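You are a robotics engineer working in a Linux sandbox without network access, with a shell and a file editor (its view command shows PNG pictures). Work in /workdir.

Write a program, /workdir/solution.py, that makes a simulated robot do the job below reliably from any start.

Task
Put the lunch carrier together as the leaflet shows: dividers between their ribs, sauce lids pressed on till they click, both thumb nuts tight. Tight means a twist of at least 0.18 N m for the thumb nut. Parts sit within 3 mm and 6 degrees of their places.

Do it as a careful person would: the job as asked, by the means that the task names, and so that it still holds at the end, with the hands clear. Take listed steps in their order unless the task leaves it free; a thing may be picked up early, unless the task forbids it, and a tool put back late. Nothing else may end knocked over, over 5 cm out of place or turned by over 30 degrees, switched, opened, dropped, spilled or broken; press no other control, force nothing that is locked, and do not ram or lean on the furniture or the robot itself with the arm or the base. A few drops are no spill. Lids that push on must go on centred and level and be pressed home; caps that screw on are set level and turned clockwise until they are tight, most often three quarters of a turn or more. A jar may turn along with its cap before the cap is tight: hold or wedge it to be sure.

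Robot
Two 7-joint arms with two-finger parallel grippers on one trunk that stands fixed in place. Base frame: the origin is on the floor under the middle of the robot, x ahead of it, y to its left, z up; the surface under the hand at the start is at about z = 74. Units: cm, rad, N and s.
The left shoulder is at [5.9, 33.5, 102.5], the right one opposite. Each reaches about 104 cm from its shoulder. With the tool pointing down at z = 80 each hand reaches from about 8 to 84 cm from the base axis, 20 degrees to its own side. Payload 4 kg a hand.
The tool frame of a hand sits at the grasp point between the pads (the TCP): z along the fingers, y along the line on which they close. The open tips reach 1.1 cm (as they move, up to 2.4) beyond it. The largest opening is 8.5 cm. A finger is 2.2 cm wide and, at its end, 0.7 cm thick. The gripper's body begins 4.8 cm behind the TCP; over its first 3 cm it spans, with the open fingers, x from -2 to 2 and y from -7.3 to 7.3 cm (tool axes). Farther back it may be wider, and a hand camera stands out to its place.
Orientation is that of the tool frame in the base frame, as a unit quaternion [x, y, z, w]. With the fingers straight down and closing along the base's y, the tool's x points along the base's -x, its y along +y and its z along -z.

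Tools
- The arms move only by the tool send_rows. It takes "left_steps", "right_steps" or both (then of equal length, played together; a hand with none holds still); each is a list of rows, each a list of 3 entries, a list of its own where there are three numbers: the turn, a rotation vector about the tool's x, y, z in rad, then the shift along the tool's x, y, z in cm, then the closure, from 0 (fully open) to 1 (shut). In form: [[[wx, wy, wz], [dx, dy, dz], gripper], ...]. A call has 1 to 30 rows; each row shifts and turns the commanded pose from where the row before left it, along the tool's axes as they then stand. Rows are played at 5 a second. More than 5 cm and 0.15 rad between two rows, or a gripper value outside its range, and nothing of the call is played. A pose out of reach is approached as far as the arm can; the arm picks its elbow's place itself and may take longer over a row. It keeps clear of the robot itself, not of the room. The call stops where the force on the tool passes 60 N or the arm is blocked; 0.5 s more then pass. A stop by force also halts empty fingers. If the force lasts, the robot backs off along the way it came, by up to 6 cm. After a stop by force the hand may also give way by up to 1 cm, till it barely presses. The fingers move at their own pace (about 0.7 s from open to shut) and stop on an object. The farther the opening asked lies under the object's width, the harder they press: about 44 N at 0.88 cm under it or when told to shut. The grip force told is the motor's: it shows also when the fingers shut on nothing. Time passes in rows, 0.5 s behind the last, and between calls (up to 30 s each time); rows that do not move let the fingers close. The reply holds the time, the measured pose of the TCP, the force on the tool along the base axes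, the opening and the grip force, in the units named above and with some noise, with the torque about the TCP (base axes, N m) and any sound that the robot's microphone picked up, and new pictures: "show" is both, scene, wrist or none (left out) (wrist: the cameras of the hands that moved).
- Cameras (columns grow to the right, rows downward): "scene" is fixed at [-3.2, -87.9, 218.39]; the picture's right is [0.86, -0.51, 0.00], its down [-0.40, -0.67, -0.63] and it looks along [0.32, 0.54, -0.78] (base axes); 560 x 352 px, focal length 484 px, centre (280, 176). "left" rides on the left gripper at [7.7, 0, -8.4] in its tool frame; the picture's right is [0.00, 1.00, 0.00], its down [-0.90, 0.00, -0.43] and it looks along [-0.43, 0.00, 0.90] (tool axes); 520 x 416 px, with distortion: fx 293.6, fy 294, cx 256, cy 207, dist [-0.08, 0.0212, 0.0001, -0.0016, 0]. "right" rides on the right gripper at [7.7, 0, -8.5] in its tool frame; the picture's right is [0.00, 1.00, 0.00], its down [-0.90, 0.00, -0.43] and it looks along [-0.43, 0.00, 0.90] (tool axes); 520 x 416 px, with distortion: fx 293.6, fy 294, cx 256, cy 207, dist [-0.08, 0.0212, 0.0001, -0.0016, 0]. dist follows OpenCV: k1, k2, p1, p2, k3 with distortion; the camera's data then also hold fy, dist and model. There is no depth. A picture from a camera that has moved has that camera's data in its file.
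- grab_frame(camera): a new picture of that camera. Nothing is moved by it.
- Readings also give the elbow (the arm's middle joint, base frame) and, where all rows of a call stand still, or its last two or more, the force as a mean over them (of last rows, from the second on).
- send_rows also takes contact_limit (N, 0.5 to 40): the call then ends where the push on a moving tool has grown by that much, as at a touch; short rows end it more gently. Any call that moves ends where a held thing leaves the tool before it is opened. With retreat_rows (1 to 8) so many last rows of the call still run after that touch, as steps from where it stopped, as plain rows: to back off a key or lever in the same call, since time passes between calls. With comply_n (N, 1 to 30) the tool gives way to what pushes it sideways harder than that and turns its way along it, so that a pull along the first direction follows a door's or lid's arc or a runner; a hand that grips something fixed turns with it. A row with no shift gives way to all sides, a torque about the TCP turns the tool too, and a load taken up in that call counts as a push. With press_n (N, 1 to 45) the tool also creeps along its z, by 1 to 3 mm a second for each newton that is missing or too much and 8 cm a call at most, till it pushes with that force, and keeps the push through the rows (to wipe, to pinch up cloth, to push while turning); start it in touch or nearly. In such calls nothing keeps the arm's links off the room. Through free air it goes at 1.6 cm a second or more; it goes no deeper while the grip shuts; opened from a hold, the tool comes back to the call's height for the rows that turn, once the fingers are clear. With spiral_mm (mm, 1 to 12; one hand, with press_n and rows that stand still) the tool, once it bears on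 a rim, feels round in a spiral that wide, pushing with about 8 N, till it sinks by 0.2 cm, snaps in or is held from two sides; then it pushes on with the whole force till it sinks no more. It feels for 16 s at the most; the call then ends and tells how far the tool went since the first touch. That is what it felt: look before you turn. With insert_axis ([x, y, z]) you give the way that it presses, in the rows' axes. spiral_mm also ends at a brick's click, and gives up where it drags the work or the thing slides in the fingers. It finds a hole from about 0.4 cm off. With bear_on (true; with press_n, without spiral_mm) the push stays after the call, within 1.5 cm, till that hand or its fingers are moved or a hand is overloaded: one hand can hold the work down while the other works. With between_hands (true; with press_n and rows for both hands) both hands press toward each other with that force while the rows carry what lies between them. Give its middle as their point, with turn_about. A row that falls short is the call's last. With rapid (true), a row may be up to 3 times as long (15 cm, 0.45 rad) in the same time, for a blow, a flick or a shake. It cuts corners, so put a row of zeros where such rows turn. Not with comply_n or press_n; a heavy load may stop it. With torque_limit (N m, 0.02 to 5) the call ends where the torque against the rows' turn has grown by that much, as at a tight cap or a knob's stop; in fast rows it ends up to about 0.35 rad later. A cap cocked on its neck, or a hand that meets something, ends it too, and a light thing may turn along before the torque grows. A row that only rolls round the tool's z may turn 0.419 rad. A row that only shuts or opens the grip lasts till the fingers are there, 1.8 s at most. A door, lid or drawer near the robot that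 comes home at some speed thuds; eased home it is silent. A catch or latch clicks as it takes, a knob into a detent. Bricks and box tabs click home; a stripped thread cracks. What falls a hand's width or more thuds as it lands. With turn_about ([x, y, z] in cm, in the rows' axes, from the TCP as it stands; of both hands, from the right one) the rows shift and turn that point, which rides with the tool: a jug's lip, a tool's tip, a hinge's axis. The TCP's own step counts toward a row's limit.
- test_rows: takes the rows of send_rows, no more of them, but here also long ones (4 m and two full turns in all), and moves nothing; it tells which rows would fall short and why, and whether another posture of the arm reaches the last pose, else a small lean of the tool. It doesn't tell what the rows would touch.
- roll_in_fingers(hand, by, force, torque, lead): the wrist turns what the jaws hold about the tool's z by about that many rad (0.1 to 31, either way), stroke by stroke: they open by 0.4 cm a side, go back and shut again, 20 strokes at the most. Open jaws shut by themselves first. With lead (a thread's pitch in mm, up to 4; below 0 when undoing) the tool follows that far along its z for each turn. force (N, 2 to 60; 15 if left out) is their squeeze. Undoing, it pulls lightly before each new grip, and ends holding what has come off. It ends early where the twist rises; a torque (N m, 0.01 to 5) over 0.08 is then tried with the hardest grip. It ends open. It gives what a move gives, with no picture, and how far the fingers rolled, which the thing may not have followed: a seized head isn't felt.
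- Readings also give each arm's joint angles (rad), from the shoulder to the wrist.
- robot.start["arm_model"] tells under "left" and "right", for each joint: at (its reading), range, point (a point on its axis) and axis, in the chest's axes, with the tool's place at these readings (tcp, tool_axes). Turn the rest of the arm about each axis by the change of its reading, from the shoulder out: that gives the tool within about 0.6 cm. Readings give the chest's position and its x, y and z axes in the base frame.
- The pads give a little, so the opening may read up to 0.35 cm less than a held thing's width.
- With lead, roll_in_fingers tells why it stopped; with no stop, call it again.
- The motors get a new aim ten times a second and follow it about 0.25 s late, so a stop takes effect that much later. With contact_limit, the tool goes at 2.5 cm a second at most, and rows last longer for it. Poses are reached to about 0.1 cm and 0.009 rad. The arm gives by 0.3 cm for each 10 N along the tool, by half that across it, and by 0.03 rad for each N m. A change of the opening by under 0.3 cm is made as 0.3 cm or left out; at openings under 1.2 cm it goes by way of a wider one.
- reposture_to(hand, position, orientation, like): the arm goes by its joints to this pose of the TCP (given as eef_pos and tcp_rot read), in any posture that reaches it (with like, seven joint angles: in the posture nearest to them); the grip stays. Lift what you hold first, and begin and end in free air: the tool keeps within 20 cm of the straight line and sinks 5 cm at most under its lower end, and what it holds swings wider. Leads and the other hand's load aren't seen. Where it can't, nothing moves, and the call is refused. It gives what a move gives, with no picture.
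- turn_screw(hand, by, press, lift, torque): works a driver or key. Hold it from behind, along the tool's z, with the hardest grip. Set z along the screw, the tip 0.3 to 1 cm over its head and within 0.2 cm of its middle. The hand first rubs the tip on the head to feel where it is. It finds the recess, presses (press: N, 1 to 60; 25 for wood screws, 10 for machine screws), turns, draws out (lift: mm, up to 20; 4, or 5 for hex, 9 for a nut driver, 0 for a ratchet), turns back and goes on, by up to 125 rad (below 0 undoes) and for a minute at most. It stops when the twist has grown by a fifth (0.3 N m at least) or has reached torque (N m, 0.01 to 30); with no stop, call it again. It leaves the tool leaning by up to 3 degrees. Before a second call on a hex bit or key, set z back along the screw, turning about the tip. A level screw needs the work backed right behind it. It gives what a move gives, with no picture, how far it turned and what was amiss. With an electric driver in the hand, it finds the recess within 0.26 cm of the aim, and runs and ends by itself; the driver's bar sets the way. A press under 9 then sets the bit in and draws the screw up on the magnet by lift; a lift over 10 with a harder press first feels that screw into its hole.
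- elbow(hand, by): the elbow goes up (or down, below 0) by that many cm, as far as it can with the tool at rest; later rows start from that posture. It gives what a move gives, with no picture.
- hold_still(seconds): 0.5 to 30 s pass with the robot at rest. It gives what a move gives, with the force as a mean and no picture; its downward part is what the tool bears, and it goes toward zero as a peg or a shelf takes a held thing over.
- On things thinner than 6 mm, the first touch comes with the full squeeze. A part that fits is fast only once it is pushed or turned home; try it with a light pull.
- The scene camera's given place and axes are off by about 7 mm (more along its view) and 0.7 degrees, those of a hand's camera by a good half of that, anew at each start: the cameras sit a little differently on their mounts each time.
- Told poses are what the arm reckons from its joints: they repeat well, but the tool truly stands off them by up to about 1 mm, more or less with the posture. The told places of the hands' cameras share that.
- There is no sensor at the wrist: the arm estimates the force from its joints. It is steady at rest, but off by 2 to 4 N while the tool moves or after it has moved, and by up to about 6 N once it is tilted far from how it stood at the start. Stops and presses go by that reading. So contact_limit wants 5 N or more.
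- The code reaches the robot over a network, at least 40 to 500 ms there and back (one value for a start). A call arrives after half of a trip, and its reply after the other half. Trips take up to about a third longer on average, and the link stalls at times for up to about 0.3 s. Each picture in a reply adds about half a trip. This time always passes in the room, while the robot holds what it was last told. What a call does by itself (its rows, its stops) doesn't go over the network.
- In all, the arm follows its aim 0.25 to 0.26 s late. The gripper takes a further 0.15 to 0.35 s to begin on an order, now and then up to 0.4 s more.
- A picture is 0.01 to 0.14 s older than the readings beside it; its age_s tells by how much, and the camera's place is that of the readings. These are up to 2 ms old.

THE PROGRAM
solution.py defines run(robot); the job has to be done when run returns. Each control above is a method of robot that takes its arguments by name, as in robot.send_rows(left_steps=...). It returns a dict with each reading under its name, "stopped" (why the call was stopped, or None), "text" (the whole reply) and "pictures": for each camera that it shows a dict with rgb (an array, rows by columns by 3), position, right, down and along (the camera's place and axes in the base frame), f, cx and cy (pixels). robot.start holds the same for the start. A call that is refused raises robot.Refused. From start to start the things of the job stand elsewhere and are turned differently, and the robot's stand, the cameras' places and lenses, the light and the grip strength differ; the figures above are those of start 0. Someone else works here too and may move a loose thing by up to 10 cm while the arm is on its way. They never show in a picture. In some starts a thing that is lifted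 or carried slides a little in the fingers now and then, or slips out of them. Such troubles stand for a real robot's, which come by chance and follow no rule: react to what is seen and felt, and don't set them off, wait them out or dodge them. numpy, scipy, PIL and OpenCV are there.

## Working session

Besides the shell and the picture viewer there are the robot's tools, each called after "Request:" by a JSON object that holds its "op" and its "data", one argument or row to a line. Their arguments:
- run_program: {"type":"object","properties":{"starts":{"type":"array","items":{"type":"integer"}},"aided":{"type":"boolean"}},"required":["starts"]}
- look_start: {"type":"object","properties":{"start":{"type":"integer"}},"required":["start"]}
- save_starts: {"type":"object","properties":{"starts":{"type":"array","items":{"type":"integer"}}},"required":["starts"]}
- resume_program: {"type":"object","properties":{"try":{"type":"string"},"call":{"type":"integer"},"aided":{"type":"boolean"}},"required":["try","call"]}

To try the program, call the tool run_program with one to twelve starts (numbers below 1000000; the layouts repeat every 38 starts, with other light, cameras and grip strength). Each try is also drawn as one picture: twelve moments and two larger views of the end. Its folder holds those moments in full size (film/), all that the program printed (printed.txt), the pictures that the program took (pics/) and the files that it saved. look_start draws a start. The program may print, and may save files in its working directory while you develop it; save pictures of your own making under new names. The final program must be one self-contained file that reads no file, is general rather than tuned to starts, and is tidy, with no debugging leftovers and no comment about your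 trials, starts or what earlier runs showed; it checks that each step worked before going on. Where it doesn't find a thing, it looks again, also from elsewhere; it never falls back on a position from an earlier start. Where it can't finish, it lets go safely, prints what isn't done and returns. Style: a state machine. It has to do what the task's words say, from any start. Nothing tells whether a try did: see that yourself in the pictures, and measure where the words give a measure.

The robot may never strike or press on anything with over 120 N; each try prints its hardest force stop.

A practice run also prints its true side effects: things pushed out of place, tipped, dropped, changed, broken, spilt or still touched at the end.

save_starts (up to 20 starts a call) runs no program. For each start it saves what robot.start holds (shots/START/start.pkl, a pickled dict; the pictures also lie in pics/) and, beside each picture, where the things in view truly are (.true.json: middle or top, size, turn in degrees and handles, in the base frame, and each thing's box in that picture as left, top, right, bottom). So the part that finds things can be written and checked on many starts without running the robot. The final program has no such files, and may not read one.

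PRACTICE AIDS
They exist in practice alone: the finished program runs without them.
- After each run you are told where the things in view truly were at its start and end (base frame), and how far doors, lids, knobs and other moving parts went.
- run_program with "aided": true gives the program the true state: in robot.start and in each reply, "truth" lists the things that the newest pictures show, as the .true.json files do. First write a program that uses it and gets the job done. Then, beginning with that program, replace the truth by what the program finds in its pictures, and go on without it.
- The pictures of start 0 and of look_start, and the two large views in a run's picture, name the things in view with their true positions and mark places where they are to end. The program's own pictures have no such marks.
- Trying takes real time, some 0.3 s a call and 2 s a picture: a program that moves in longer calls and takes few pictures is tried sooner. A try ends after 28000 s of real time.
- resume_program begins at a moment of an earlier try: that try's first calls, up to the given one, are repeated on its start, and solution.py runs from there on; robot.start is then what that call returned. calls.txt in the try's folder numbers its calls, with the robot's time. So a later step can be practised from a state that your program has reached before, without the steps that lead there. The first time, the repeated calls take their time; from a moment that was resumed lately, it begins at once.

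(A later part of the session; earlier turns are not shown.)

```bash
cd /workdir && cat src/h_job.py
```

```text
# ---------------------------------------------------------------- the job

LEAFLET = [("pot", "blue"), ("divider", None), ("lid", None), ("pot", "white"), ("divider", None), ("lid", None),
           ("pot", "red"), ("cup", "yellow"), ("cup", "orange"), ("cap", "yellow"), ("cap", "orange"),
           ("lid", None), ("bar", None), ("nut", None), ("nut", None)]
TIER, LID_SINK, CAP_SINK, BAR_PLATE = 5.78, 1.34, 0.52, 0.37
SITE_YAWS = np.array([-45, -60, -75]) * DEG
OUTLOOKS = [(60, 35, 35, -3), (62, 29, 105, 3), (61, 31, 200, 12), (64, 24, 280, 3), (60, 9, 300, 0)]
MEETING = (48.0, 0.0, 104.0)
PITCH, FREE_THREAD, SLACK = 0.125, 0.63, 0.06
TIGHT, CAGE = 0.2, 3.1
PATIENCE = 8


class Job:
    """The state machine.  Each state is a method that returns the next state, or None at the end."""

    def __init__(self, robot):
        self.robot, self.scene = robot, Scene()
        self.arms = [Arm(robot, name) for name in HANDS]
        self.done, self.task, self.site = [], None, None
        self.setbacks, self.attempts, self.rounds, self.tight = 0, 0, 0, False

    def run(self, state):
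        while state:
            log("STATE", state.__name__, self.task and self.task.part, max(arm.reply["time_s"] for arm in self.arms))  #dbg
            checkpoint(self, state.__name__)  #dbg
            try:
                state = state()
            except (Setback, self.robot.Refused) as setback:
                self.setbacks += 1
                print(f"Setback with the {self.task.part if self.task else 'carrier'}: {setback}")
                log("SETBACK", setback)  #dbg
                state = None if state == self.give_up else self.recover if self.setbacks < PATIENCE else self.give_up

    # ------------------------------------------------------------ helpers

    @property
    def frame(self):
        return self.scene.of("frame")[0]

    def latest(self, kind, colour=None):
        return [part for part in self.done if part.kind == kind and colour in (None, part.colour)][-1]

    def seats(self, kind, colour):
        """The seats of the next part, as the leaflet shows it."""
        count = sum(part.kind == kind for part in self.done)
        if kind == "pot":
            z = FRAME_FLOOR + count * TIER
            return [Seat(self.frame, level(z=z), ROD_TOP - z - EAR_TOP + 0.2)]
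        pot, top = self.latest("pot"), FRAME_FLOOR + 3 * TIER
        if kind == "divider":
            # Deep between the rods, the camera's strut passes a rod only if the divider leans a little.
            leaning = [pose(UP * (RIB_TOP - 0.2), rot(X * roll * DEG)) @ level(z=-1.4) for roll in (-4.5, 4.5)]
            return [Seat(pot, level(z=POT_FLOOR), RIB_TOP - POT_FLOOR),
                    *(Seat(pot, T, 1.6, cost=3.0, loose=True) for T in leaning)]
        if kind == "lid":
            return [Seat(pot, level(z=POT_TOP - LID_SINK), 1.4)]
        if kind == "cup":
            return [Seat(pot, level(RING_X * (2 * count - 1), 0, POT_FLOOR), 0.5)]
        if kind == "cap":
            return [Seat(self.latest("cup", colour), level(z=CUP_TOP - CAP_SINK), 0.6)]
        if kind == "bar":
            return [Seat(self.frame, level(z=top), ROD_TOP - top + 0.1)]
        z = top + BAR_PLATE + SLACK
        return [Seat(self.frame, level(ROD_X * (2 * count - 1), 0, z), ROD_TOP - z, swing=SWING)]

    def spare_seats(self, part, arm):
        """Flat places clear of the other things and near the arm, the best first."""
        others = [other for other in self.scene.parts if other is not part]
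        balls = np.vstack([apply(other.T, other.shape.balls[::4])[:, :2] for other in others])
        spots, size = [], part.shape.box[1, 0]
        for T, flat in self.scene.flat_spots(part.shape, [0] if part.kind in ROUND else np.arange(4) * 45 * DEG):
            foot = apply(T, part.shape.balls[::6])[:, None, :2]
            room = min(np.linalg.norm(foot - balls, axis=2).min(), np.linalg.norm(T[:2, 3] - balls, axis=1).min(),
                       apart(T, self.site) - 9 - size)
            if room > 1.5 and all(apart(T, other.T) > other.shape.box[1, 1] for other in others):
                reach = np.linalg.norm(T[:2, 3] - arm.shoulder[:2])
                spots.append((0.3 * max(reach, 58) + 0.05 * apart(T, part.T) - min(room, 5) - min(flat - size, 2), T))
        spots.sort(key=lambda spot: spot[0])
        chosen = []
        for _, T in spots:
            if len(chosen) < 12 and all(apart(T, other.goal) > 4 for other in chosen):
                chosen.append(Seat(None, T, BOARD + 0.6))
        return chosen

    def choose_site(self):
        """A flat place for the carrier with little in the way, where each arm reaches its middle and one rod."""
        def cost(spot):
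            T, flat = spot
            shoulders = np.array([arm.shoulder for arm in self.arms])
            middle, rods = (np.linalg.norm((apply(T, np.outer((-x, x), X)) - shoulders)[:, :2], axis=1).max()
                            for x in (0, ROD_X))
            crowd = sum(1.5 + (part.kind != "cup") * 8 for part in self.in_the_way(T))
            return max(middle, 62) + 2 * max(rods, 66.3) - 0.5 * min(flat, 11) - 4 * yaw_of(T) + crowd
        spots = list(self.scene.flat_spots(self.frame.shape, SITE_YAWS))
        return min(spots, key=cost)[0] if spots else self.frame.T

    def in_the_way(self, site):
        return [part for part in self.scene.parts if part is not self.frame and apart(part.T, site) < 16
                and box_distance(apply(inv(site), apply(part.T, part.shape.balls)), *self.frame.shape.box).min() < 0.8]

    def travel(self, arm, target, floor=TABLE + 7.5):
        """Takes the empty hand to the target, with the other arm out of the way."""
        for other in self.arms:
            if other is not arm and not other.is_at(other.parking):
                other.move(*way(other, self.scene.obstacles(), other.tool, other.parking, None, TABLE + 7.5))
        arm.move(*way(arm, self.scene.obstacles(), arm.tool, target, None, floor))

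    def look_holding(self, task):
        """A picture with the part in the hand, from which its place between the fingers is renewed."""
        arm, part = task.arm, task.part
        view = arm.look()
        if not arm.holding:
            raise Setback("it is not in the fingers")
        part.T = view.tool @ task.held
        others = self.scene.near(part.T, part)
        if task.grip is GRIPS["divider"]:
            held = find_held_divider(view, task.gripped, others)
        else:
            held = find_held(view, part.kind, task.gripped, others)
        if held is None:
            raise Setback("it has moved in the fingers")
        log("  held", part, (held - task.held)[:3, 3], rotvec(held @ inv(task.held)) / DEG, arm.gap)  #dbg
        if np.abs(apply(held, part.shape.box) - apply(task.gripped, part.shape.box)).max() > 0.25:
            task.gripped = held
        part.T, task.held = view.tool @ held, held
        view.load = [(part.shape, part.T)]
        return view

    def fit_base(self, base, views, reach, *without):
        """Renews the pose of a built part, and with it that of the whole carrier.  True if it is seen."""
        # A cup, and the rods' tips over the bar, are too small to be found without the part round them.
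        spread = 1.0
        for guide in [part for part in self.done if (base.kind, part.kind) in (("cup", "pot"), ("frame", "bar"))][-1:]:
            if not self.fit_base(guide, views, reach, *without):
                return False
            reach, spread = (0.15, 0.1) if guide.kind == "bar" else (min(reach, 0.4), 1.0)
        before = base.T
        fit = self.scene.refit(base, views, reach, (spread, 0.15, 0.006, 0.1 * spread), *without)
        if fit.support() <= SEEN or any(map(fit.lacks, RODS)):
            log("  rods", [fit.support(rod) for rod in RODS])  #dbg
            base.T = before
            return False
        if base.kind != "cup":
            self.scene.carry_along(before, base.T, base)
        return True

    def look_round(self, arm, centre, radius, height, task=None):
        """Pictures of a place from several sides."""
        views = []
        for turn in (60, 150, 240):
            yaw = arm.azimuth(tool_pose(centre, 0)) + arm.side * turn * DEG
            tool = arm.drawn_in(tool_pose((*(centre - radius * heading(yaw))[:2], height), yaw))
            obstacles = self.scene.obstacles(*([task.part] if task else []))
            if arm.reaches(tool) and obstacles.clearance(tool, FULL_GAP, task and task.load) > 1.2:
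                if task:
                    arm.move(*way(arm, obstacles, arm.tool, tool, task.load, TABLE + 7.5))
                else:
                    self.travel(arm, tool)
                views.append(self.look_holding(task) if task else arm.look())
        return views

    def back_out(self, arm, height):
        arm.move(arm.drawn_in(raised(arm.tool, height)), pace=2)

    def sits(self, part, seat):
        """True if a part of the carrier is at the seat, as far as the pictures can tell."""
        error = inv(seat.goal) @ part.T
        offset = apply(error, part.shape.box.mean(0)) - part.shape.box.mean(0)
        offset[0] *= part.kind != "divider"  # the ribs hide its ends, and the pot's wall leaves it no room that way
        turned = 0 if part.kind in ROUND else abs(wrap(yaw_of(error), math.pi))
        log("  rel", offset, "tilt", tilt_of(error) / DEG, "yaw", turned / DEG)  #dbg
        if seat.base is None:
            flat = tilt_of(error) < 1.5 * DEG
            return part is self.frame and flat and np.linalg.norm(offset) < 1.5 and turned < 10 * DEG
        home = part.pressed or part.kind != "cap"
        return home and np.linalg.norm(offset) < 0.4 and max(tilt_of(error), turned) < 6 * DEG

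    def accept(self, part, seat):
        if part.kind in ROUND:
            part.T = level(*part.T[:3, 3], yaw_of(seat.goal))
        part.built, self.setbacks, self.attempts = True, 0, 0
        if seat.base:
            self.done.append(part)

    def is_seated(self, part, views):
        """True if the pictures show the sought part at or close to its seat.  If it sits well, it is accepted."""
        for seat in self.task.seats[:1]:
            if apart(part.T, seat.goal) < 8:
                fit = polish(views, part.shape, seat.goal, self.scene.near(seat.goal, part))
                log("  at seat?", desc(fit.T), fit.support())  #dbg
                if fit.support() > (SEEN if part.kind == "nut" else FOUND):
                    part.T, part.lost = fit.T, False
                    if self.sits(part, seat):
                        self.accept(part, seat)
        return not part.lost

    def roles(self):
        """The hand and the nut that hold the carrier in this round, and the hand and the nut that turn."""
        pairs = list(zip(self.arms, sorted(self.scene.of("nut"), key=lambda nut: -nut.T[1, 3])))
        return pairs[::-1] if self.rounds % 2 else pairs

    def free_hands(self):
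        """Opens the hands that are at the nuts and lifts them off, the upright one first."""
        for arm in sorted(self.arms, key=lambda arm: arm.tool[2, 2]):
            if apart(arm.tool, self.frame.T) < 10 and arm.tool[2, 3] < TABLE + ROD_TOP + 5:
                arm.grip(GRIPS["nut"].opening)
                self.back_out(arm, 6)

    @staticmethod
    def bears_twist(arm, idle):
        """Turns a held nut on in small steps.  True once it has borne more than the twist that is asked for.

        The torque reading shifts whenever the arm moves, so a twist counts by what it drops as the fingers open.
        A nut that forces the fingers apart, from its flats to its corners, has borne as much.
        """
        narrowest, surplus = arm.gap, 0.0
        for _ in range(20):
            arm.send(arm.roll(0.06, 0.06) + arm.rest(2))
            narrowest, loaded = min(narrowest, arm.gap), arm.torque[2]
            log("  twist", loaded - idle, arm.heard)  #dbg
            if arm.gap > narrowest + 0.13:
                return True
            if loaded - idle > TIGHT:
                arm.grip(GRIPS["nut"].release)
                idle = arm.torque[2]
                surplus += max(loaded - idle - TIGHT, 0.0)
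                log("  drop", loaded - idle)  #dbg
                if surplus > 0.12:
                    return True
                arm.grip(0.0)
        return False

    # ------------------------------------------------------------ states

    def survey(self):
        """Looks over the table, tunes the cameras and finds all parts."""
        scene, views = self.scene, {arm: [] for arm in self.arms}
        for arm in self.arms:
            arm.grip(FULL_GAP)
            arm.move(arm.drawn_in(raised(arm.tool, max(0.0, 106 - arm.tool[2, 3]))))
            arm.unwind(arm.parking)
        for forward, outward in ((0, 0), (-8, 10), (5, -8)):
            for arm in self.arms:
                for x, y, yaw, lean in OUTLOOKS:
                    place = (x + forward, 10 + (y + outward) * arm.side, TABLE + 27)
                    tool = arm.drawn_in(tool_pose(place, arm.side * yaw * DEG, lean * DEG))
                    if arm.reaches(tool):
                        arm.move(tool)
                        views[arm].append(arm.look())
                arm.move(arm.parking)
            fingers = {arm: finger_view(views[arm]) for arm in self.arms}
            for arm in self.arms:
                calibrate_on_fingers(fingers[arm])
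            for kinds, least in ((("frame", "pot", "lid"), 0.25), (STOCK, FOUND)):
                scene.take_stock(sum(views.values(), []), kinds, least)
                for arm in self.arms:
                    calibrate_on_parts(fingers[arm], views[arm], [(part.shape, part.T) for part in scene.parts])
                    log("mount", arm.camera.mount[:3, 3] - MOUNT[:3, 3], rotvec(arm.camera.mount @ inv(MOUNT)) / DEG)  #dbg
            if not scene.missing():
                scene.settle_stock()
                self.site = self.choose_site()
                log("site", desc(self.site), [f"{p} {desc(p.T)}" for p in scene.parts])  #dbg
                return self.choose
        print("Not found:", ", ".join(scene.missing()))
        return self.give_up

    def choose(self):
        """Decides which part is to be moved next, by which arm and how."""
        scene, frame, self.task = self.scene, self.frame, None
        self.attempts += 1
        if self.attempts > 3 * PATIENCE:
            return self.give_up
        if len(self.done) == len(LEAFLET):
            return self.finish if self.tight else self.steady
        if frame.built:
            kind, colour = LEAFLET[len(self.done)]
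            parts = [part for part in scene.of(kind) if part.colour == colour and not part.built]
            parts, seats = [part for part in parts if part.fallen] or parts, self.seats(kind, colour)
        elif self.in_the_way(self.site):
            parts, seats = self.in_the_way(self.site)[:1], []
        else:
            parts, seats = [frame], [Seat(None, self.site, BOARD + 0.6)]
< truncated lines 287-364 >
...ld, ""
        self.back_out(arm, 2.3 if part.kind == "frame" else 3.5)
        self.look_holding(task)
        return self.carry

    def carry(self):
        """Brings the held part right over its seat."""
        task, scene = self.task, self.scene
        arm, part = task.arm, task.part
        if task.grip is SIDE_GRIPS["divider"]:
            return self.hand_over
        end = best_end(arm, scene.obstacles(part), part.kind, task.seats, inv(task.held), task.grip.release,
                       arm.tool, least=-0.1)
        if end is None:
            task.misses = PATIENCE
            raise Setback("it cannot be seated as it is held")
        _, task.seat, task.turn = end
        base, entry = task.seat.base, task.seat.entry
        if base is None:
            floor = TABLE + (2.2 if part.kind == "frame" else 4)
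            arm.move(*way(arm, scene.obstacles(part), arm.tool, task.tool_at(entry + 0.8), task.load, floor), pace=3)
            self.look_holding(task)
            return self.lower
        target = vantage(scene, arm, base, task.tool_at(entry + 0.8), task)
        arm.move(*low_way(scene, arm, part, target, task.load))
        views = [self.look_holding(task)]
        if not self.fit_base(base, views, 0.8, part):
            views += self.look_round(arm, self.frame.T[:3, 3], 5, target[2, 3] + 3, task)
            if not (scene.locate_carrier(views, part) and self.fit_base(base, views, 0.8, part)):
                raise Setback("the carrier is not to be seen")
            return self.carry
        target = task.tool_at(entry + 0.8)
        near = raised(target, 3.0 * task.seat.loose)
        arm.move(*way(arm, scene.obstacles(part), arm.tool, near, task.load, TABLE), pace=2.5)
        if task.seat.loose and not arm.feel(target, 12, 1.0):
            raise Setback("the hand met a rod")
        views.append(self.look_holding(task))
        if not self.fit_base(base, views, 0.3, part):
            raise Setback("the carrier has moved")
        return self.lower

    def hand_over(self):
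        """Passes a divider that is held by its edges to the other hand, which takes it by its faces."""
        task, scene, grip = self.task, self.scene, GRIPS["divider"]
        giver, part, grasp = task.arm, task.part, next(grip.grasps())[0]
        taker = next(arm for arm in self.arms if arm is not giver)
        offer = moved(tool_pose(MEETING, math.pi), turn=-X * giver.side * 45 * DEG)
        taker.grip(3.0)
        if not taker.is_at(taker.parking):
            taker.move(taker.tool @ level(z=-7), taker.parking)
        giver.move(*way(giver, scene.obstacles(part), giver.tool, offer, task.load, TABLE + 4))
        self.look_holding(task)
        upright = max(part.T, part.T @ flip(X), key=lambda T: T[2, 2])
        taker.move(upright @ level(z=8) @ grasp, upright @ level(z=3) @ grasp)
        if not taker.feel(upright @ grasp, 10):
            raise Setback("the other hand met something")
        taker.grip(grip.squeeze)
        log("  taken", taker.gap, taker.force, giver.gap)  #dbg
        if not taker.holding:
            raise Setback("the other hand did not close on it")
        part.T, task.grip, task.seats, task.arm = upright, grip, self.seats("divider", None), taker
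        task.gripped = task.held = inv(grasp)
        giver.grip(SIDE_GRIPS["divider"].release)
        giver.move(giver.tool @ level(z=-7), giver.parking)
        return self.carry

    def lower(self):
        """Feels the held part down onto its seat."""
        task = self.task
        arm, seat = task.arm, task.seat
        if seat.base is None:
            arm.feel(task.tool_at(-0.8), 6)
            log("  set down", task.height(), arm.force)  #dbg
            return self.release
        if arm.settle(task.tool_at(seat.entry + 0.3)):
            log("  settled", (arm.tool - task.tool_at(0))[:3, 3], rotvec(arm.tool @ inv(task.tool_at(0))) / DEG, arm.force)  #dbg
            if seat.swing:
                return self.screw
            if arm.feel(task.tool_at(max(seat.entry - 1.0, 0.3)), 6, 0.4):
                arm.feel(task.tool_at(0 if seat.loose else -0.3), 7, 0.6)
        log("  seated", (arm.tool - task.tool_at(0))[:3, 3], arm.force)  #dbg
        if task.height() > (0.7 if task.part.kind == "cap" else 0.28):
            raise Setback("it does not go in")
        return self.release

    def screw(self):
        """Sets the nut on its rod and runs it down to just above the bar, which one nut alone would tip."""
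        task = self.task
        arm = task.arm
        for shift in (np.zeros(3), *ring(0.15, 0.0, 6)):
            if shift.any():
                arm.settle(moved(task.tool_at(task.height() + 0.4), shift))
            arm.feel(moved(task.tool_at(0.1), shift), 5, 0.3)
            log("  on rod", task.height(), arm.force)  #dbg
            if task.height() < task.seat.entry - 0.35:
                break
        if not 0.2 < task.height() < task.seat.entry - 0.35:
            raise Setback("it does not go on")
        strokes = round(FREE_THREAD / PITCH * math.pi / SWING)
        rows = arm.roll(SWING, 0.25)
        for stroke in range(strokes, 0, -1):
            rows += arm.regrip(task.grip.release, -2 * SWING, PITCH * SWING / math.pi)
            rows += arm.roll(SWING * min(stroke, 2), 0.25)
        if not arm.send(rows):
            raise Setback("it jams")
        log("  run down", strokes, task.height(), arm.force)  #dbg
        return self.release

    def steady(self):
        """Looks where the nuts are, from over the one that is to be turned."""
        scene, bar, (arm, nut) = self.scene, self.latest("bar"), self.roles()[1]
        over, views = arm.drawn_in(raised(over_nut(arm, scene.obstacles(nut), nut), 6)), []
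        arm.asked = FULL_GAP
        for tool in (vantage(scene, arm, bar, over), over):
            self.travel(arm, tool)
            views.append(arm.look())
        if not self.fit_base(bar, views, 1.2):
            scene.locate_carrier(views)
            raise Setback("the carrier has moved")
        for nut in scene.of("nut"):
            x = math.copysign(ROD_X, apply(inv(bar.T), nut.T[:3, 3])[0])
            nut.T[:2, 3] = apply(bar.T, x * X)[:2]
        return self.take_hold

    def take_hold(self):
        """Brings one hand to hold the carrier by a nut, and then the other hand to the other nut.

        A nut that is tight already is only fenced in by the fingers, as a squeeze could turn it back.
        """
        scene, grip = self.scene, GRIPS["nut"]
        (helper, held), (arm, nut) = self.roles()
        turning = over_nut(arm, scene.obstacles(nut), nut)
        sweep = [moved(turning, UP * z, UP * share * SWING) for z in (0, 3, 6) for share in (-1, -0.5, 0, 0.5, 1)]
        other_hand = Obstacles([], scene.back).with_hand([arm.tool, *sweep], grip.release)
        hold = brace(helper, scene.obstacles(held), other_hand, held)
        for hand, still, tool in ((helper, arm, hold), (arm, helper, turning)):
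            hand.grip(grip.opening)
            obstacles = scene.obstacles().with_hand([still.tool], still.gap)
            hand.move(*way(hand, obstacles, hand.tool, raised(tool, 2.2), None, TABLE + 7.5), pace=3)
            if not hand.feel(tool, 8) and np.linalg.norm((hand.tool - tool)[:3, 3]) > 0.35:
                raise Setback("the fingers met something")
            if hand is helper:
                helper.grip(0.0 if self.rounds < 2 else CAGE)
                log("  holds", hand.name, hand.gap, hand.force)  #dbg
                if not grip.width - 0.35 < helper.gap < CAGE + 0.2:
                    raise Setback("the fingers did not close on the nut")
        return self.tighten

    def tighten(self):
        """Turns the nut stroke by stroke till it resists, and then tries it.

        The nuts take turns till one of them is found to have stayed tight.
        """
        (arm, _), grip = self.roles()[1], GRIPS["nut"]
        wound, strokes, resists = 0.0, 0, self.rounds >= 2
        while strokes < 14:
            arm.asked = grip.release
            arm.send(arm.rest() + arm.roll(-SWING - wound - 0.1, 0.33) + arm.roll(0.1, 0.1) + arm.rest(2))
            start, idle = arm.tool, arm.torque[2]
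            arm.grip(0.0)
            width = arm.gap
            if abs(width - grip.width) > 0.35:
                raise Setback("the fingers did not close on the nut")
            if not resists:
                stopped = not arm.send(arm.roll(2 * SWING, 0.1), torque_limit=min(0.012 * arm.squeeze, 0.35))
                resists, strokes = stopped or arm.gap > width + 0.04, strokes + 1
            elif self.bears_twist(arm, idle):
                self.rounds, self.setbacks = self.rounds + 1, 0
                self.tight = self.rounds >= (5 if strokes else 3)
                return self.finish if self.tight else self.take_hold
            else:
                resists = False
            wound = rotvec(inv(start) @ arm.tool)[2] - SWING
            log("  stroke", (wound + SWING) / DEG, idle, arm.torque, arm.force, arm.gap, arm.heard, resists)  #dbg
        raise Setback("the nut does not come tight")

    def release(self):
        """Lets go and draws the fingers off."""
        task = self.task
        arm, part = task.arm, task.part
        part.T = arm.tool @ task.held
        arm.grip(task.grip.release)
        arm.move(arm.drawn_in(part.T @ level(z=5.5) @ inv(task.held)), pace=2)
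        task.held = None
        if task.seat.loose or task.seat.swing:
            part.T = task.seats[0].goal
        return self.press if part.kind == "cap" and task.seat.base else self.check

    def press(self):
        """Presses a sauce lid with the shut fingers, harder and harder till it clicks."""
        arm, part = self.task.arm, self.task.part
        top = apply(self.task.seats[0].goal, UP * (part.shape.box[1, 2] + tip_reach(0)))
        tool = tool_pose(top, arm.attitude(arm.tool)[1])
        if not arm.reaches(raised(tool, 3)):
            tool = pose(top, arm.tool[:3, :3])
        arm.asked = 0.0
        arm.move(raised(tool, 3.5), pace=2)
        arm.settle(raised(tool, 1.2), 0.08)
        arm.feel(raised(tool, -0.5), 6)
        log("  touch", (arm.tool - tool)[:3, 3], arm.force)  #dbg
        for force in (14, 22, 32):
            arm.send(arm.rest(6), press_n=force)
            log("  press", force, (arm.tool - tool)[:3, 3], arm.force, arm.heard)  #dbg
            if "snap" in arm.heard:
                break
        self.back_out(arm, 5)
        part.T, part.pressed = self.task.seats[0].goal, True
        return self.check

    def check(self):
        """Looks whether the part sits where it belongs."""
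        task, scene = self.task, self.scene
        arm, part, seat = task.arm, task.part, task.seats[0]
        if scene.obstacles().clearance(arm.tool, FULL_GAP) > 0.3:
            arm.grip(FULL_GAP)
        views = [arm.look()]
        part.built = seat.base is not None
        target = vantage(scene, arm, part, arm.tool)
        self.travel(arm, target)
        arm.grip(FULL_GAP)
        views.append(arm.look())
        part.built = False
        fit = scene.refit(part, views, 0.6, (0.5, 0.5, 0.05, 0.1))
        if fit.support() < (SEEN if part.kind == "nut" else CLEAR):
            raise Setback("it is not where it was put")
        base = self.latest("bar") if part.kind == "nut" and seat.base else seat.base
        if seat.base is self.frame and not (self.fit_base(base, views, 0.5) or scene.locate_carrier(views)):
            raise Setback("the carrier is not to be seen")
        if self.sits(part, seat):
            self.accept(part, seat)
        elif seat.base:
            raise Setback("it does not sit in its place")
        return self.choose

    def recover(self):
        """After a setback: tries again with the part still held, or else frees the hand and looks for it."""
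        task = self.task
        if self.site is None:
            return self.survey
        if task is None:
            self.free_hands()
            return self.choose
        arm, part = task.arm, task.part
        if arm is None:
            return self.search
        arm.send(arm.rest(3))
        if task.held is not None and arm.holding:
            task.misses += 1
            lift = task.seat.entry + 1.5 - task.height() if task.seat and task.seat.base else 1.5
            self.back_out(arm, min(max(lift, 1.5), 16) if apart(part.T, self.frame.T) < 9 else 1.5)
            if part is not self.frame and task.misses > (3 if task.seats[0].base else 1):
                spares = [seat for seat in self.spare_seats(part, arm) if apart(seat.goal, task.seats[0].goal) > 6]
                task.seats, task.seat, task.misses = spares or task.seats, None, 0
            return self.carry
        if task.held is not None:
            part.T, part.fallen, task.held = arm.tool @ task.held, True, None
        elif arm.asked < task.grip.release:
            arm.grip(task.grip.opening)
        self.back_out(arm, 5)
        return self.search

    def search(self):
        """Looks all round where the part last was, and then farther afield."""
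        scene, part = self.scene, self.task.part
        last, part.lost = part.T, True
        for shift in ((0, 0), (0, 15), (0, -15), (12, 0), (-12, 0)):
            part.T = moved(last, (*shift, 0))
            arm = min(self.arms, key=lambda arm: np.linalg.norm(part.T[:2, 3] - arm.shoulder[:2]))
            arm.asked = FULL_GAP
            views = self.look_round(arm, part.T[:3, 3], 3, TABLE + 24)
            if not views:
                continue
            if self.frame.built and apart(part.T, self.frame.T) < 12 and not self.fit_base(self.frame, views, 0.8):
                scene.locate_carrier(views)
            if self.is_seated(part, views) or scene.locate(part, views, 14, True):
                scene.review(views, part)
                return self.choose
        part.T = last
        print(f"The {part} is not to be found.")
        return self.give_up

    def park(self):
        for arm in self.arms:
            obstacles = self.scene.obstacles()
            arm.move(*way(arm, obstacles, arm.tool, arm.parking, None, TABLE + 7.5))

    def finish(self):
        self.free_hands()
        self.park()
        print("The lunch carrier is put together.")

    def give_up(self):
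        """Sets down what is held, clears the hands and tells what is left."""
        left = [f"{colour} {kind}" if colour else kind for kind, colour in LEAFLET[len(self.done):]]
        print("Not done:", ", ".join(left + ["tightening the nuts"] * (not self.tight)) or "clearing the hands")
        task = self.task
        if task and task.held is not None and task.arm.holding:
            task.arm.feel(raised(task.arm.tool, -25))
            task.arm.grip(task.grip.release)
            self.back_out(task.arm, 6)
        elif not left:
            self.free_hands()
        self.park()


def run(robot):
    job = Job(robot)
    job.run(job.survey)
```

```bash
cd /workdir && sed -n 285,366p src/h_job.py; cat tw.py; cat lg.sh; cat ver.py
```

```text
        else:
            parts, seats = [frame], [Seat(None, self.site, BOARD + 0.6)]
        tasks = [Task(scene, self.arms, part, seats) for part in parts if seats and not tipped(part.T)]
        if not any(task.arm for task in tasks):
            tasks = [self.relay(part, seats) for part in parts]
        tasks = [task for task in tasks if task] or [Task(scene, [], parts[0], seats)]
        self.task = task = min(tasks, key=lambda task: task.cost)
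        if task.arm is None:
            raise Setback("there is no way to take it to its place")
        log("== ", task.part, task.arm.name, task.cost, desc(task.grasp @ pose(matrix=DOWN)), "to", desc(task.seats[0].goal))  #dbg
        return self.fetch

    def relay(self, part, seats):
        """A task that puts the part on a free place, from which it can be taken on to the seats."""
        if part.kind == "divider" and tipped(part.T):
            ends = []
            for T in (part.T, part.T @ flip(UP)):
                part.T = T
                ends.append((Task(self.scene, self.arms, part, [Seat(None, T, 2.0)]), T))
            task, part.T = min(ends, key=lambda end: end[0].cost)
            return task
        for arm in sorted(self.arms, key=lambda arm: np.linalg.norm(self.site[:2, 3] - arm.shoulder[:2])):
            for spare in self.spare_seats(part, arm):
                task, lying = Task(self.scene, self.arms, part, [spare]), part.T
                part.T = spare.goal
                onward = task.arm and (not seats or Task(self.scene, [arm], part, seats).arm)
                part.T = lying
                if onward:
                    return task
        return None

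    def fetch(self):
        """Goes to the part and makes sure of where it lies."""
        arm, part = self.task.arm, self.task.part
        planned, tool = part.T, part.T @ self.task.grasp
        arm.asked = FULL_GAP
        over = arm.drawn_in(raised(tool, 6 if part.kind == "frame" else 8))
        self.travel(arm, vantage(self.scene, arm, part, raised(over, 2)))
        views = [arm.look()]
        self.scene.review(views, part)
        if self.scene.refit(part, views, 1.0, (1, 0.3, 0.03, 0.1)).support() > SEEN:
            self.travel(arm, over)
            views.append(arm.look())
            fit = self.scene.refit(part, views, 0.6, (1, 0.3, 0.05, 0.1))
            if fit.support() > CLEAR and Fit(views[1:], part.shape, part.T, (0.1, 0.1, 0.01, 0.01)).support() > SEEN:
                if tilt_of(part.T) < (3.5 if part.shape.box[1, 0] > 3 else 9) * DEG:
                    part.T = level(*part.T[:3, 3], yaw_of(part.T))
                    self.scene.refit(part, views, 0.2, (0.3, 0.2, 1e-4, 0.05))
                same = apart(part.T, planned) < 1 and np.linalg.norm(rotvec(part.T @ inv(planned))) < 7 * DEG
                return self.grasp if same else self.choose
        part.lost = True
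        if self.scene.locate(part, views[-1:], 12, False):
            return self.choose
        raise Setback("it is not where it was")

    def grasp(self):
        """Takes hold of the part and lifts it clear."""
        task = self.task
        arm, part, tool = task.arm, task.part, task.part.T @ task.grasp
        before = lifted(part.T, min(3.5, part.shape.box[1, 2] + 0.8)) @ task.grasp
        if part.kind == "frame":
            before = raised(tool, 4.6)
        arm.asked = task.grip.opening
        arm.move(before, pace=2.5)
        arm.settle(before, 0.1)
        view, others = arm.look(), self.scene.near(part.T, part)
        fit = Fit([view], part.shape, part.T, (0.15, 0.1, 0.02, 0.02), others)
        log("  last look", (fit.T - part.T)[:3, 3], fit.support(), len(fit.trust))  #dbg
        if len(fit.trust) > 20 and fit.support() < 0.25:
            raise Setback("it has been moved")
        if not arm.feel(tool, 8, 0.8) and np.linalg.norm((arm.tool - tool)[:3, 3]) > 0.35:
            part.blocked.append(tool)
            raise Setback("the fingers met something")
        arm.grip(task.grip.squeeze)
        log("  at grasp", (arm.tool - tool)[:3, 3], "gap", arm.gap, arm.squeeze)  #dbg
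        if not arm.holding or abs(arm.gap - task.grip.width) > 0.5:
            raise Setback("the fingers did not close on it")
        task.held = inv(arm.tool) @ part.T
        task.held[1, 3] = inv(task.grasp)[1, 3]
        task.gripped, arm.heard = task.held, ""
        self.back_out(arm, 2.3 if part.kind == "frame" else 3.5)
        self.look_holding(task)
import sys,glob,re
for d in sorted(sum((glob.glob(f'runs/{r}_start*') for r in sys.argv[1:]),[])):
    mv={}
    for l in open(d+'/moves.txt'):
        m=re.match(r'\[(\d+)\].* gap ([\d.-]+) ([\d.-]+)',l); mv[int(m[1])]=float(m[2]),float(m[3])
    out='';F=0;prev=False
    for l in open(d+'/log.txt'):
        m=re.match(r'\[(\d+)\] +(\w+) (\S+)',l)
        if not m: continue
        c=int(m[1])
        if m[2]=='STATE' and m[3]=='tighten': out+=' |'
        if m[2]=='twist':
            if not prev: out+=f' ({round(mv[c-1][0]*100)-200})'
            out+=f' {round(float(m[3])*100)}/{round(mv[c][0]*100)-200}'; F=mv[c][1]
        if m[2]=='stroke' and not prev: out+=f' s{float(m[3]):.0f}'+(f':{round(mv[c-1][0]*100)-200}>{round(mv[c][0]*100)-200}' if abs(mv[c-1][0]-mv[c][0])>.04 else '')
        prev=m[2]=='twist'
    if out: print(d[5:].replace('_start','/'),f'F{F:.0f}',re.sub(r's(99|100)\b(?!:)','S',out))
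#!/bin/bash
# lg.sh RUN from to [regex-exclude]
awk -v a=${2:-0} -v b=${3:-99999} '{n=substr($1,2)+0; if(n>=a&&n<=b)print}' runs/$1*/log.txt | grep -vE "CHECKPOINT|     sup |STATE (fetch|grasp|release|choose|lower|carry|check)|mount${4:+|$4}" | cut -c1-${W:-170}
"""last seen true place of each part relative to the frame"""
from fits import *
for d in sorted(glob.glob(f'runs/{sys.argv[1]}_start*')):
    seen={}
    for m in rd(d+'/views.pk'):
        T=m['truth'] or []; fr=[x for x in T if 'frame' in x['name']]
        if not fr: continue
        F=level(*fr[0]['centre'][:2],74,fr[0]['yaw']*DEG)
        for x in T:
            k=kind_of(x['name'])
            if not k or k=='frame': continue
            p=apply(inv(F),x['centre'])
            if np.hypot(*p[:2])>8: continue
            nom={'pot':[(0,0,3.23+i*5.77) for i in range(3)],'lid':[(0,0,5.42+i*5.77) for i in range(3)],'divider':[(0,0,2.53+i*5.77) for i in range(2)],'cup':[(s*2.4,0,13.7) for s in(1,-1)],'cap':[(s*2.4,0,15.12) for s in(1,-1)],'bar':[(0,0,20.15)],'nut':[(s*6.6,0,18.92) for s in(1,-1)]}[k]
            e=p-np.array(nom); i=np.linalg.norm(e,axis=1).argmin()
            if np.linalg.norm(e[i])<1.5: seen[k,i]=(np.hypot(*e[i][:2]),e[i][2],x['tilt'],0 if k in ROUND else abs(wrap((x['yaw']-fr[0]['yaw'])*DEG,math.pi))/DEG)
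    print(d[9:],len(seen),' '.join(f"{k}{i}:{a:.2f}/{z:+.1f}"+(f"/t{t}" if t>1 else '')+(f"/y{y:.0f}" if y>2.5 else '') for (k,i),(a,z,t,y) in seen.items() if a>.17 or abs(z)>.12 or t>1 or y>2.5))
```

```bash
cd /workdir && for k in 80 81 82 84 85 87 91 94 98 102 110 111; do echo "== $k: $(cat runs/029_start$k/printed.txt | tr '\n' '|' | cut -c1-400)"; grep -E "drop |STATE (take_hold|tighten|steady|finish)|SETBACK" runs/029_start$k/log.txt | awk '/steady/{f=1} f' | sed -E 's/^[0-9]+ +//; s/STATE //; s/None [0-9.]+//' | tr '\n' ';' | sed -E 's/ +/ /g' | cut -c1-600; echo; done
```

```text
== 80: The lunch carrier is put together.|
[506] steady ;[510] take_hold ;[518] tighten ;[540] drop 0.62;[540] take_hold ;[549] tighten ;[566] drop 0.4;[566] take_hold ;[573] tighten ;[577] drop 0.57;[577] finish ;

== 81: Setback with the carrier: it slipped out of the fingers|The lunch carrier is put together.|
[534] steady ;[538] take_hold ;[546] tighten ;[577] drop 0.27;[580] drop 0.45;[580] take_hold ;[589] tighten ;[607] drop 0.12;[619] SETBACK it slipped out of the fingers;[623] steady ;[629] take_hold ;[637] tighten ;[661] drop 0.3;[665] drop 0.3;[665] take_hold ;[672] tighten ;[676] drop 0.23;[688] finish ;

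== 82: Setback with the lid: it has been moved|Setback with the yellow cap: it has moved in the fingers|The lunch carrier is put together.|
[566] steady ;[570] take_hold ;[578] tighten ;[600] drop 0.17;[603] drop 0.3;[610] drop 0.35;[610] take_hold ;[619] tighten ;[638] drop 0.13;[641] drop 0.15;[646] drop 0.41;[646] take_hold ;[653] tighten ;[658] drop 0.28;[666] drop 0.62;[666] finish ;

== 84: The lunch carrier is put together.|
[536] steady ;[540] take_hold ;[548] tighten ;[567] drop 0.31;[570] drop 0.21;[573] drop 0.15;[580] drop 0.45;[580] take_hold ;[589] tighten ;[608] drop 0.28;[618] drop 0.36;[618] take_hold ;[625] tighten ;[629] drop 0.28;[632] drop 0.2;[640] drop 0.49;[640] finish ;

== 85: The lunch carrier is put together.|
[519] steady ;[523] take_hold ;[531] tighten ;[551] drop 0.03;[578] drop 0.26;[581] drop 0.49;[581] take_hold ;[590] tighten ;[606] drop 0.19;[613] drop 0.4;[613] take_hold ;[620] tighten ;[624] drop 0.19;[627] drop 0.43;[627] finish ;

== 87: The lunch carrier is put together.|
[531] steady ;[535] take_hold ;[543] tighten ;[572] drop 0.29;[575] drop 0.54;[575] take_hold ;[584] tighten ;[601] drop 0.25;[604] drop 0.54;[604] take_hold ;[611] tighten ;[620] drop 0.58;[620] finish ;

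== 91: The lunch carrier is put together.|
[506] steady ;[510] take_hold ;[518] tighten ;[540] drop 0.23;[543] drop 0.22;[552] drop 0.27;[555] drop 0.47;[555] take_hold ;[564] tighten ;[587] drop 0.13;[636] drop -0.02;[653] drop 0.37;[653] take_hold ;[660] tighten ;[664] drop 0.26;[667] drop 0.22;[670] drop 0.3;[670] finish ;

== 94: Setback with the nut: it slipped out of the fingers|The lunch carrier is put together.|
[550] steady ;[554] take_hold ;[562] tighten ;[588] drop 0.3;[591] drop 0.5;[591] take_hold ;[600] tighten ;[618] drop 0.45;[618] take_hold ;[625] tighten ;[630] drop 0.36;[630] finish ;

== 98: Setback with the divider: it has moved in the fingers|Setback with the lid: it has been moved|Setback with the orange cup: it does not go in|Setback with the orange cup: it does not go in|Setback with the orange cup: it does not go in|Setback with the orange cup: it does not go in|Setback with the yellow cap: it slipped out of the fingers|Setback with the lid: it slipped out of the fingers|The lun
[637] steady ;[641] take_hold ;[649] tighten ;[668] drop 0.03;[695] drop 0.1;[710] drop 0.43;[710] take_hold ;[719] tighten ;[736] drop 0.25;[739] drop 0.53;[739] take_hold ;[746] tighten ;[750] drop 0.62;[750] finish ;

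== 102: Setback with the blue pot: it slipped out of the fingers|Setback with the blue pot: it slipped out of the fingers|The lunch carrier is put together.|
[532] steady ;[536] take_hold ;[544] tighten ;[566] drop 0.59;[566] take_hold ;[575] tighten ;[592] drop 0.34;[592] take_hold ;[599] tighten ;[603] drop 0.42;[603] finish ;

== 110: The lunch carrier is put together.|
[521] steady ;[525] take_hold ;[533] tighten ;[555] drop 0.34;[555] take_hold ;[564] tighten ;[581] drop 0.16;[584] drop 0.47;[584] take_hold ;[591] tighten ;[595] drop 0.39;[595] finish ;

== 111: Setback with the divider: it slipped out of the fingers|Setback with the divider: it slipped out of the fingers|Setback with the divider: it cannot be seated as it is held|Setback with the divider: it slipped out of the fingers|The lunch carrier is put together.|
[585] steady ;[590] take_hold ;[598] tighten ;[626] drop 0.49;[626] take_hold ;[635] tighten ;[654] drop 0.31;[663] drop 0.26;[663] take_hold ;[671] tighten ;[677] drop 0.27;[681] drop 0.36;[681] finish ;
```

```bash
cd /workdir && cat src/f_arm.py
```

```text
# ---------------------------------------------------------------- the hand's bulk

DOWN = np.diag([-1.0, 1.0, -1.0])
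FULL_GAP = 8.5


def tool_pose(position, yaw, lean=0.0):
    """A tool pointing down, its camera toward the robot at yaw 0.  A lean raises the camera."""
    return pose(position, rot(UP * yaw) @ DOWN @ rot(Y * lean))


def hand_boxes(gap):
    """Lower and upper corners of boxes in the tool frame that enclose one half (y > 0) of the hand."""
    tip, half = tip_reach(gap), gap / 2
    spans = np.array([
        (-1.1, 1.1, half, half + 0.7, tip - 3.75, tip),
        (-0.8, 0.8, half, half + 1.35, tip - 3.75, tip - 0.6),
        (-1.4, 1.4, half, half + 2.5, tip - 5.4, tip - 3.4),
        (-2.0, 2.0, half, half + 3.2, -4.8, tip - 4.9),
        (-2.0, 2.0, -1.0, max(6.4, half + 3.1), -9.0, -4.6),
        (-3.2, 3.2, -1.0, 4.3, -10.0, -7.4),
        (6.3, 9.6, -1.0, 1.2, -11.7, -8.55),
        (5.8, 6.6, -1.0, 0.5, -13.0, -10.4),
        (4.8, 5.8, -1.0, 0.5, -13.0, -10.7),
        (3.4, 4.8, -1.0, 0.5, -13.0, -11.15),
        (-5.35, -3.4, -1.0, 1.6, -12.1, -8.3),
        (3.5, 6.9, -1.0, 4.5, -16.5, -14.15)])
    return spans[:, 0::2], spans[:, 1::2]


def box_distance(points, low, high):
    beyond = np.maximum(low - points, points - high)
    return np.linalg.norm(np.maximum(beyond, 0), axis=-1) + np.minimum(beyond.max(-1), 0)


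def box_corners(low, high):
    """The corners of the hand's boxes on both of its sides, as an array of corners by boxes."""
    corners = np.array([np.where(pick, high, low) for pick in np.ndindex(2, 2, 2)])
    return np.vstack([corners, corners * (1, -1, 1)])


class Obstacles:
    """The parts as clouds of small balls, the table, and the leaflet that leans behind them."""

    def __init__(self, items, back):
        self.balls = np.vstack([apply(T, shape.balls) for shape, T in items] + [np.zeros((0, 3))])
        self.radii = np.hstack([shape.radii for shape, _ in items] + [np.zeros(0)])
        self.back = back

    def with_hand(self, tools, gap):
        """Adds the other hand in each of these poses."""
        corners = box_corners(*hand_boxes(gap)).reshape(-1, 3)
        points = np.vstack([corners, np.outer(np.arange(-35, -10, 2.5), UP)])
        radii = np.where(np.arange(len(points)) < len(corners), 0.3, 4.7)
        self.balls = np.vstack([self.balls, *(apply(tool, points) for tool in tools)])
        self.radii = np.hstack([self.radii, *(radii for _ in tools)])
        return self

    def clearance(self, tool, gap, load=None):
        """The least distance of the hand, and of a (shape, pose in the hand) load, from anything."""
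        low, high = hand_boxes(gap)
        x, _, z = apply(tool, box_corners(low, high)).T
        over_table = z.min(1) - TABLE - np.where(np.arange(len(z)) < 2, -1.0, BOARD)
        least = min((self.back + 0.35 * (z - TABLE) - x).min(), over_table.min())
        near = np.linalg.norm(self.balls[:, :2] - tool[:2, 3], axis=1) < 22
        if near.any():
            local, radii = apply(inv(tool), self.balls[near]), self.radii[near]
            folded = np.column_stack([local[:, 0], np.abs(local[:, 1]), local[:, 2]])
            radial = np.linalg.norm(local[:, :2], axis=1)
            distance = box_distance(folded[:, None], low, high).min(1)
            for radius, z in ((3.6, -10.0), (4.7, -14.2)):
                distance = np.minimum(distance, np.maximum(radial - radius, local[:, 2] - z))
            if load:
                distance = np.minimum(distance, box_distance(apply(inv(load[1]), local), *load[0].box))
            least = min(least, (distance - radii).min())
        return float(least)


# ---------------------------------------------------------------- moving an arm

class Setback(Exception):
    """A step did not go as it should."""


class Arm:
    """One arm: its latest readings, where it can go, and straight moves made of rows."""
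    STRETCH, WRIST = 73.0, 31.0

    def __init__(self, robot, name):
        self.robot, self.name, self.side = robot, name, 1 if name == "left" else -1
        chest = pose(robot.start["chest position"], np.transpose(robot.start["chest axes"]))
        self.shoulder = apply(chest, (5.9, 33.5 * self.side, 0.0))
        self.camera = Camera(robot.start["pictures"][name])
        self.parking = tool_pose((40, 46 * self.side, 106), self.side * 60 * DEG)
        self.asked, self.heard = FULL_GAP, ""
        self.read(robot.start)

    def read(self, reply):
        self.reply, self.stopped = reply, reply.get("stopped")
        turn = Rotation.from_quat(reply[self.name + "_tcp_rot"]).as_matrix()
        self.tool = pose(reply[self.name + "_eef_pos"], turn)
        self.gap = max(0.0, reply[self.name + "_finger_gap"])
        self.squeeze = reply[self.name + "_grasp_force"]
        self.force = np.array(reply[self.name + "_wrist_force"])
        self.torque = np.array(reply[self.name + "_ft_torque"])
        self.heard += str(reply.get("heard") or "")

    def span(self, T):
        """From the shoulder to the wrist."""
        return T[:3, 3] - self.WRIST * T[:3, 2] - self.shoulder

    def azimuth(self, T):
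        span = self.span(T)
        return math.atan2(span[1], span[0])

    def attitude(self, T):
        """The tool's swing away from straight down, and its yaw as the last joint counts it."""
        axis = np.cross(-UP, T[:3, 2])
        swing = unit(axis) * math.atan2(np.linalg.norm(axis), -T[2, 2])
        middle = self.azimuth(T) + self.side * 165 * DEG
        return swing, middle + wrap(yaw_of(rot(-swing) @ T[:3, :3] @ DOWN) - middle)

    def reaches(self, T, spare=0.0):
        span, wound = self.span(T), self.side * (self.attitude(T)[1] - self.azimuth(T))
        length = np.linalg.norm(span)
        if not (30 < length < self.STRETCH - spare and 8 * DEG < wound < 320 * DEG):
            return False
        bend = math.acos((length ** 2 + 31.4 ** 2 - 42.1 ** 2) / (2 * 31.4 * length))
        rise = math.asin(span[2] / length) - 0.8 * bend
        forearm = heading(self.azimuth(T)) * math.cos(rise) + UP * math.sin(rise)
        return forearm @ T[:3, 2] > math.cos(112 * DEG)

    def drawn_in(self, T):
        """T, brought toward the shoulder at the same height if it lies too far out."""
        span = self.span(T)
        excess = np.linalg.norm(span[:2]) - math.sqrt(max((self.STRETCH - 0.3) ** 2 - span[2] ** 2, 400))
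        return moved(T, -heading(self.azimuth(T)) * max(excess, 0.0))

    def between(self, A, B, shares):
        """Poses on the way from A to B that keep the last joint inside its range."""
        (swing_a, yaw_a), (swing_b, yaw_b) = self.attitude(A), self.attitude(B)
        return [pose(A[:3, 3] + s * (B - A)[:3, 3],
                     rot(swing_a + s * (swing_b - swing_a)) @ rot(UP * (yaw_a + s * (yaw_b - yaw_a))) @ DOWN)
                for s in shares]

    def effort(self, A, B, shift, turn):
        """How many steps of the given size lead from A to B."""
        (swing_a, yaw_a), (swing_b, yaw_b) = self.attitude(A), self.attitude(B)
        angle = math.hypot(np.linalg.norm(swing_b - swing_a), yaw_b - yaw_a)
        return max(np.linalg.norm((B - A)[:3, 3]) / shift, angle / turn)

    def rows(self, targets, pace):
        """Rows from the present pose through the targets, easing in and out of each."""
        rows, start = [], self.tool
        for target in targets:
            effort = self.effort(start, target, pace, 0.125)
            steps = np.ones(max(1, math.ceil(effort)))
            if effort * pace > 3:
                steps = np.hstack([0.25, 0.6, steps[1:], 0.6, 0.25])
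            poses = [start] + self.between(start, target, np.cumsum(steps) / steps.sum())
            for A, B in zip(poses, poses[1:]):
                step = inv(A) @ B
                rows.append([rotvec(step).tolist(), step[:3, 3].tolist(), self.closure])
            start = target
        return rows

    def rest(self, count=1):
        return [[[0.0] * 3, [0.0] * 3, self.closure]] * count

    def roll(self, angle, step):
        """Rows that turn the tool about its own axis."""
        count = max(1, math.ceil(abs(angle) / step))
        return [[[0.0, 0.0, angle / count], [0.0] * 3, self.closure]] * count

    def regrip(self, opening, angle, advance=0.0):
        """Rows that open the fingers, turn and advance the tool along its own axis and shut them again."""
        self.asked = opening
        rows = self.rest() + self.roll(angle, 0.33) + [[[0.0] * 3, [0.0, 0.0, advance], self.closure]]
        self.asked = 0.0
        return rows + self.rest()

    def send(self, rows, show=None, **options):
        """Plays the rows.  True if nothing stopped them."""
        for first in range(0, len(rows), 30):
            if show and first + 30 >= len(rows):
                options["show"] = show
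            self.read(self.robot.send_rows(**{self.name + "_steps": rows[first:first + 30]}, **options))
            if "left the tool" in (self.stopped or ""):
                raise Setback("it slipped out of the fingers")
            if self.stopped:
                break
        return not self.stopped

    def is_at(self, T):
        return np.linalg.norm((self.tool - T)[:3, 3]) < 0.8 and np.linalg.norm(rotvec(inv(self.tool) @ T)) < 0.06

    def move(self, *targets, pace=4.5):
        """A move through free air."""
        for _ in range(2):
            if not self.send(self.rows(targets, pace)):
                raise Setback(f"the {self.name} hand met something on its way")
            if self.is_at(targets[-1]):
                return
            log("  short", (self.tool - targets[-1])[:3, 3], self.reply["text"][:300])  #dbg
            targets = targets[-1:]
            if np.linalg.norm((self.tool - targets[0])[:3, 3]) > 3:
                break
        raise Setback(f"the {self.name} arm fell short")

    def feel(self, target, limit=7, pace=0.5):
        """A slow move that ends at a touch.  True if it got through."""
        for _ in range(4):
            before = self.tool
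            if self.send(self.rows([target], pace), contact_limit=limit):
                return True
            if np.linalg.norm((self.tool - before)[:3, 3]) < 0.2:
                break
        return False

    def settle(self, target, tolerance=0.04):
        """Goes to the target and corrects what friction in the joints leaves over.  False at a touch."""
        for _ in range(5):
            error = (self.tool - target)[:3, 3]
            if math.hypot(*error[:2]) < tolerance and abs(error[2]) < 0.15 \
                    and np.linalg.norm(rotvec(inv(self.tool) @ target)) < 0.006:
                break
            if not self.feel(moved(target, 0.25 * error * (np.linalg.norm(error) < 0.3)), 10):
                return False
        return True

    def unwind(self, T):
        """Goes to T in the plain posture: elbow up, and the last joint as `attitude` counts it."""
        wound = self.side * (self.attitude(T)[1] - self.azimuth(T))
        like = [-self.side * self.azimuth(T) - 0.1, 0.3, -0.4, 1.6, 0.1, 1.3, math.pi - wound]
        try:
            self.read(self.robot.reposture_to(hand=self.name, position=T[:3, 3].tolist(), like=like,
                                              orientation=Rotation.from_matrix(T[:3, :3]).as_quat().tolist()))
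        except self.robot.Refused as refusal:  #dbg
            log("REFUSED", refusal)  #dbg
        except self.robot.Refused:
            pass
        self.move(T)

    @property
    def closure(self):
        return float(np.clip(1 - self.asked / FULL_GAP, 0, 1))

    def grip(self, gap):
        self.asked = gap
        self.send(self.rest(2))

    @property
    def holding(self):
        return self.gap > self.asked + 0.13 and self.squeeze > 4

    def look(self):
        """A picture from where the hand stands."""
        self.send(self.rest(), show="wrist")
        view = view_of(self.camera, self.reply["pictures"][self.name], self.tool[:3, 3], self.gap)
        self.tool = view.tool
        record(self, view)  #dbg
        return view
```

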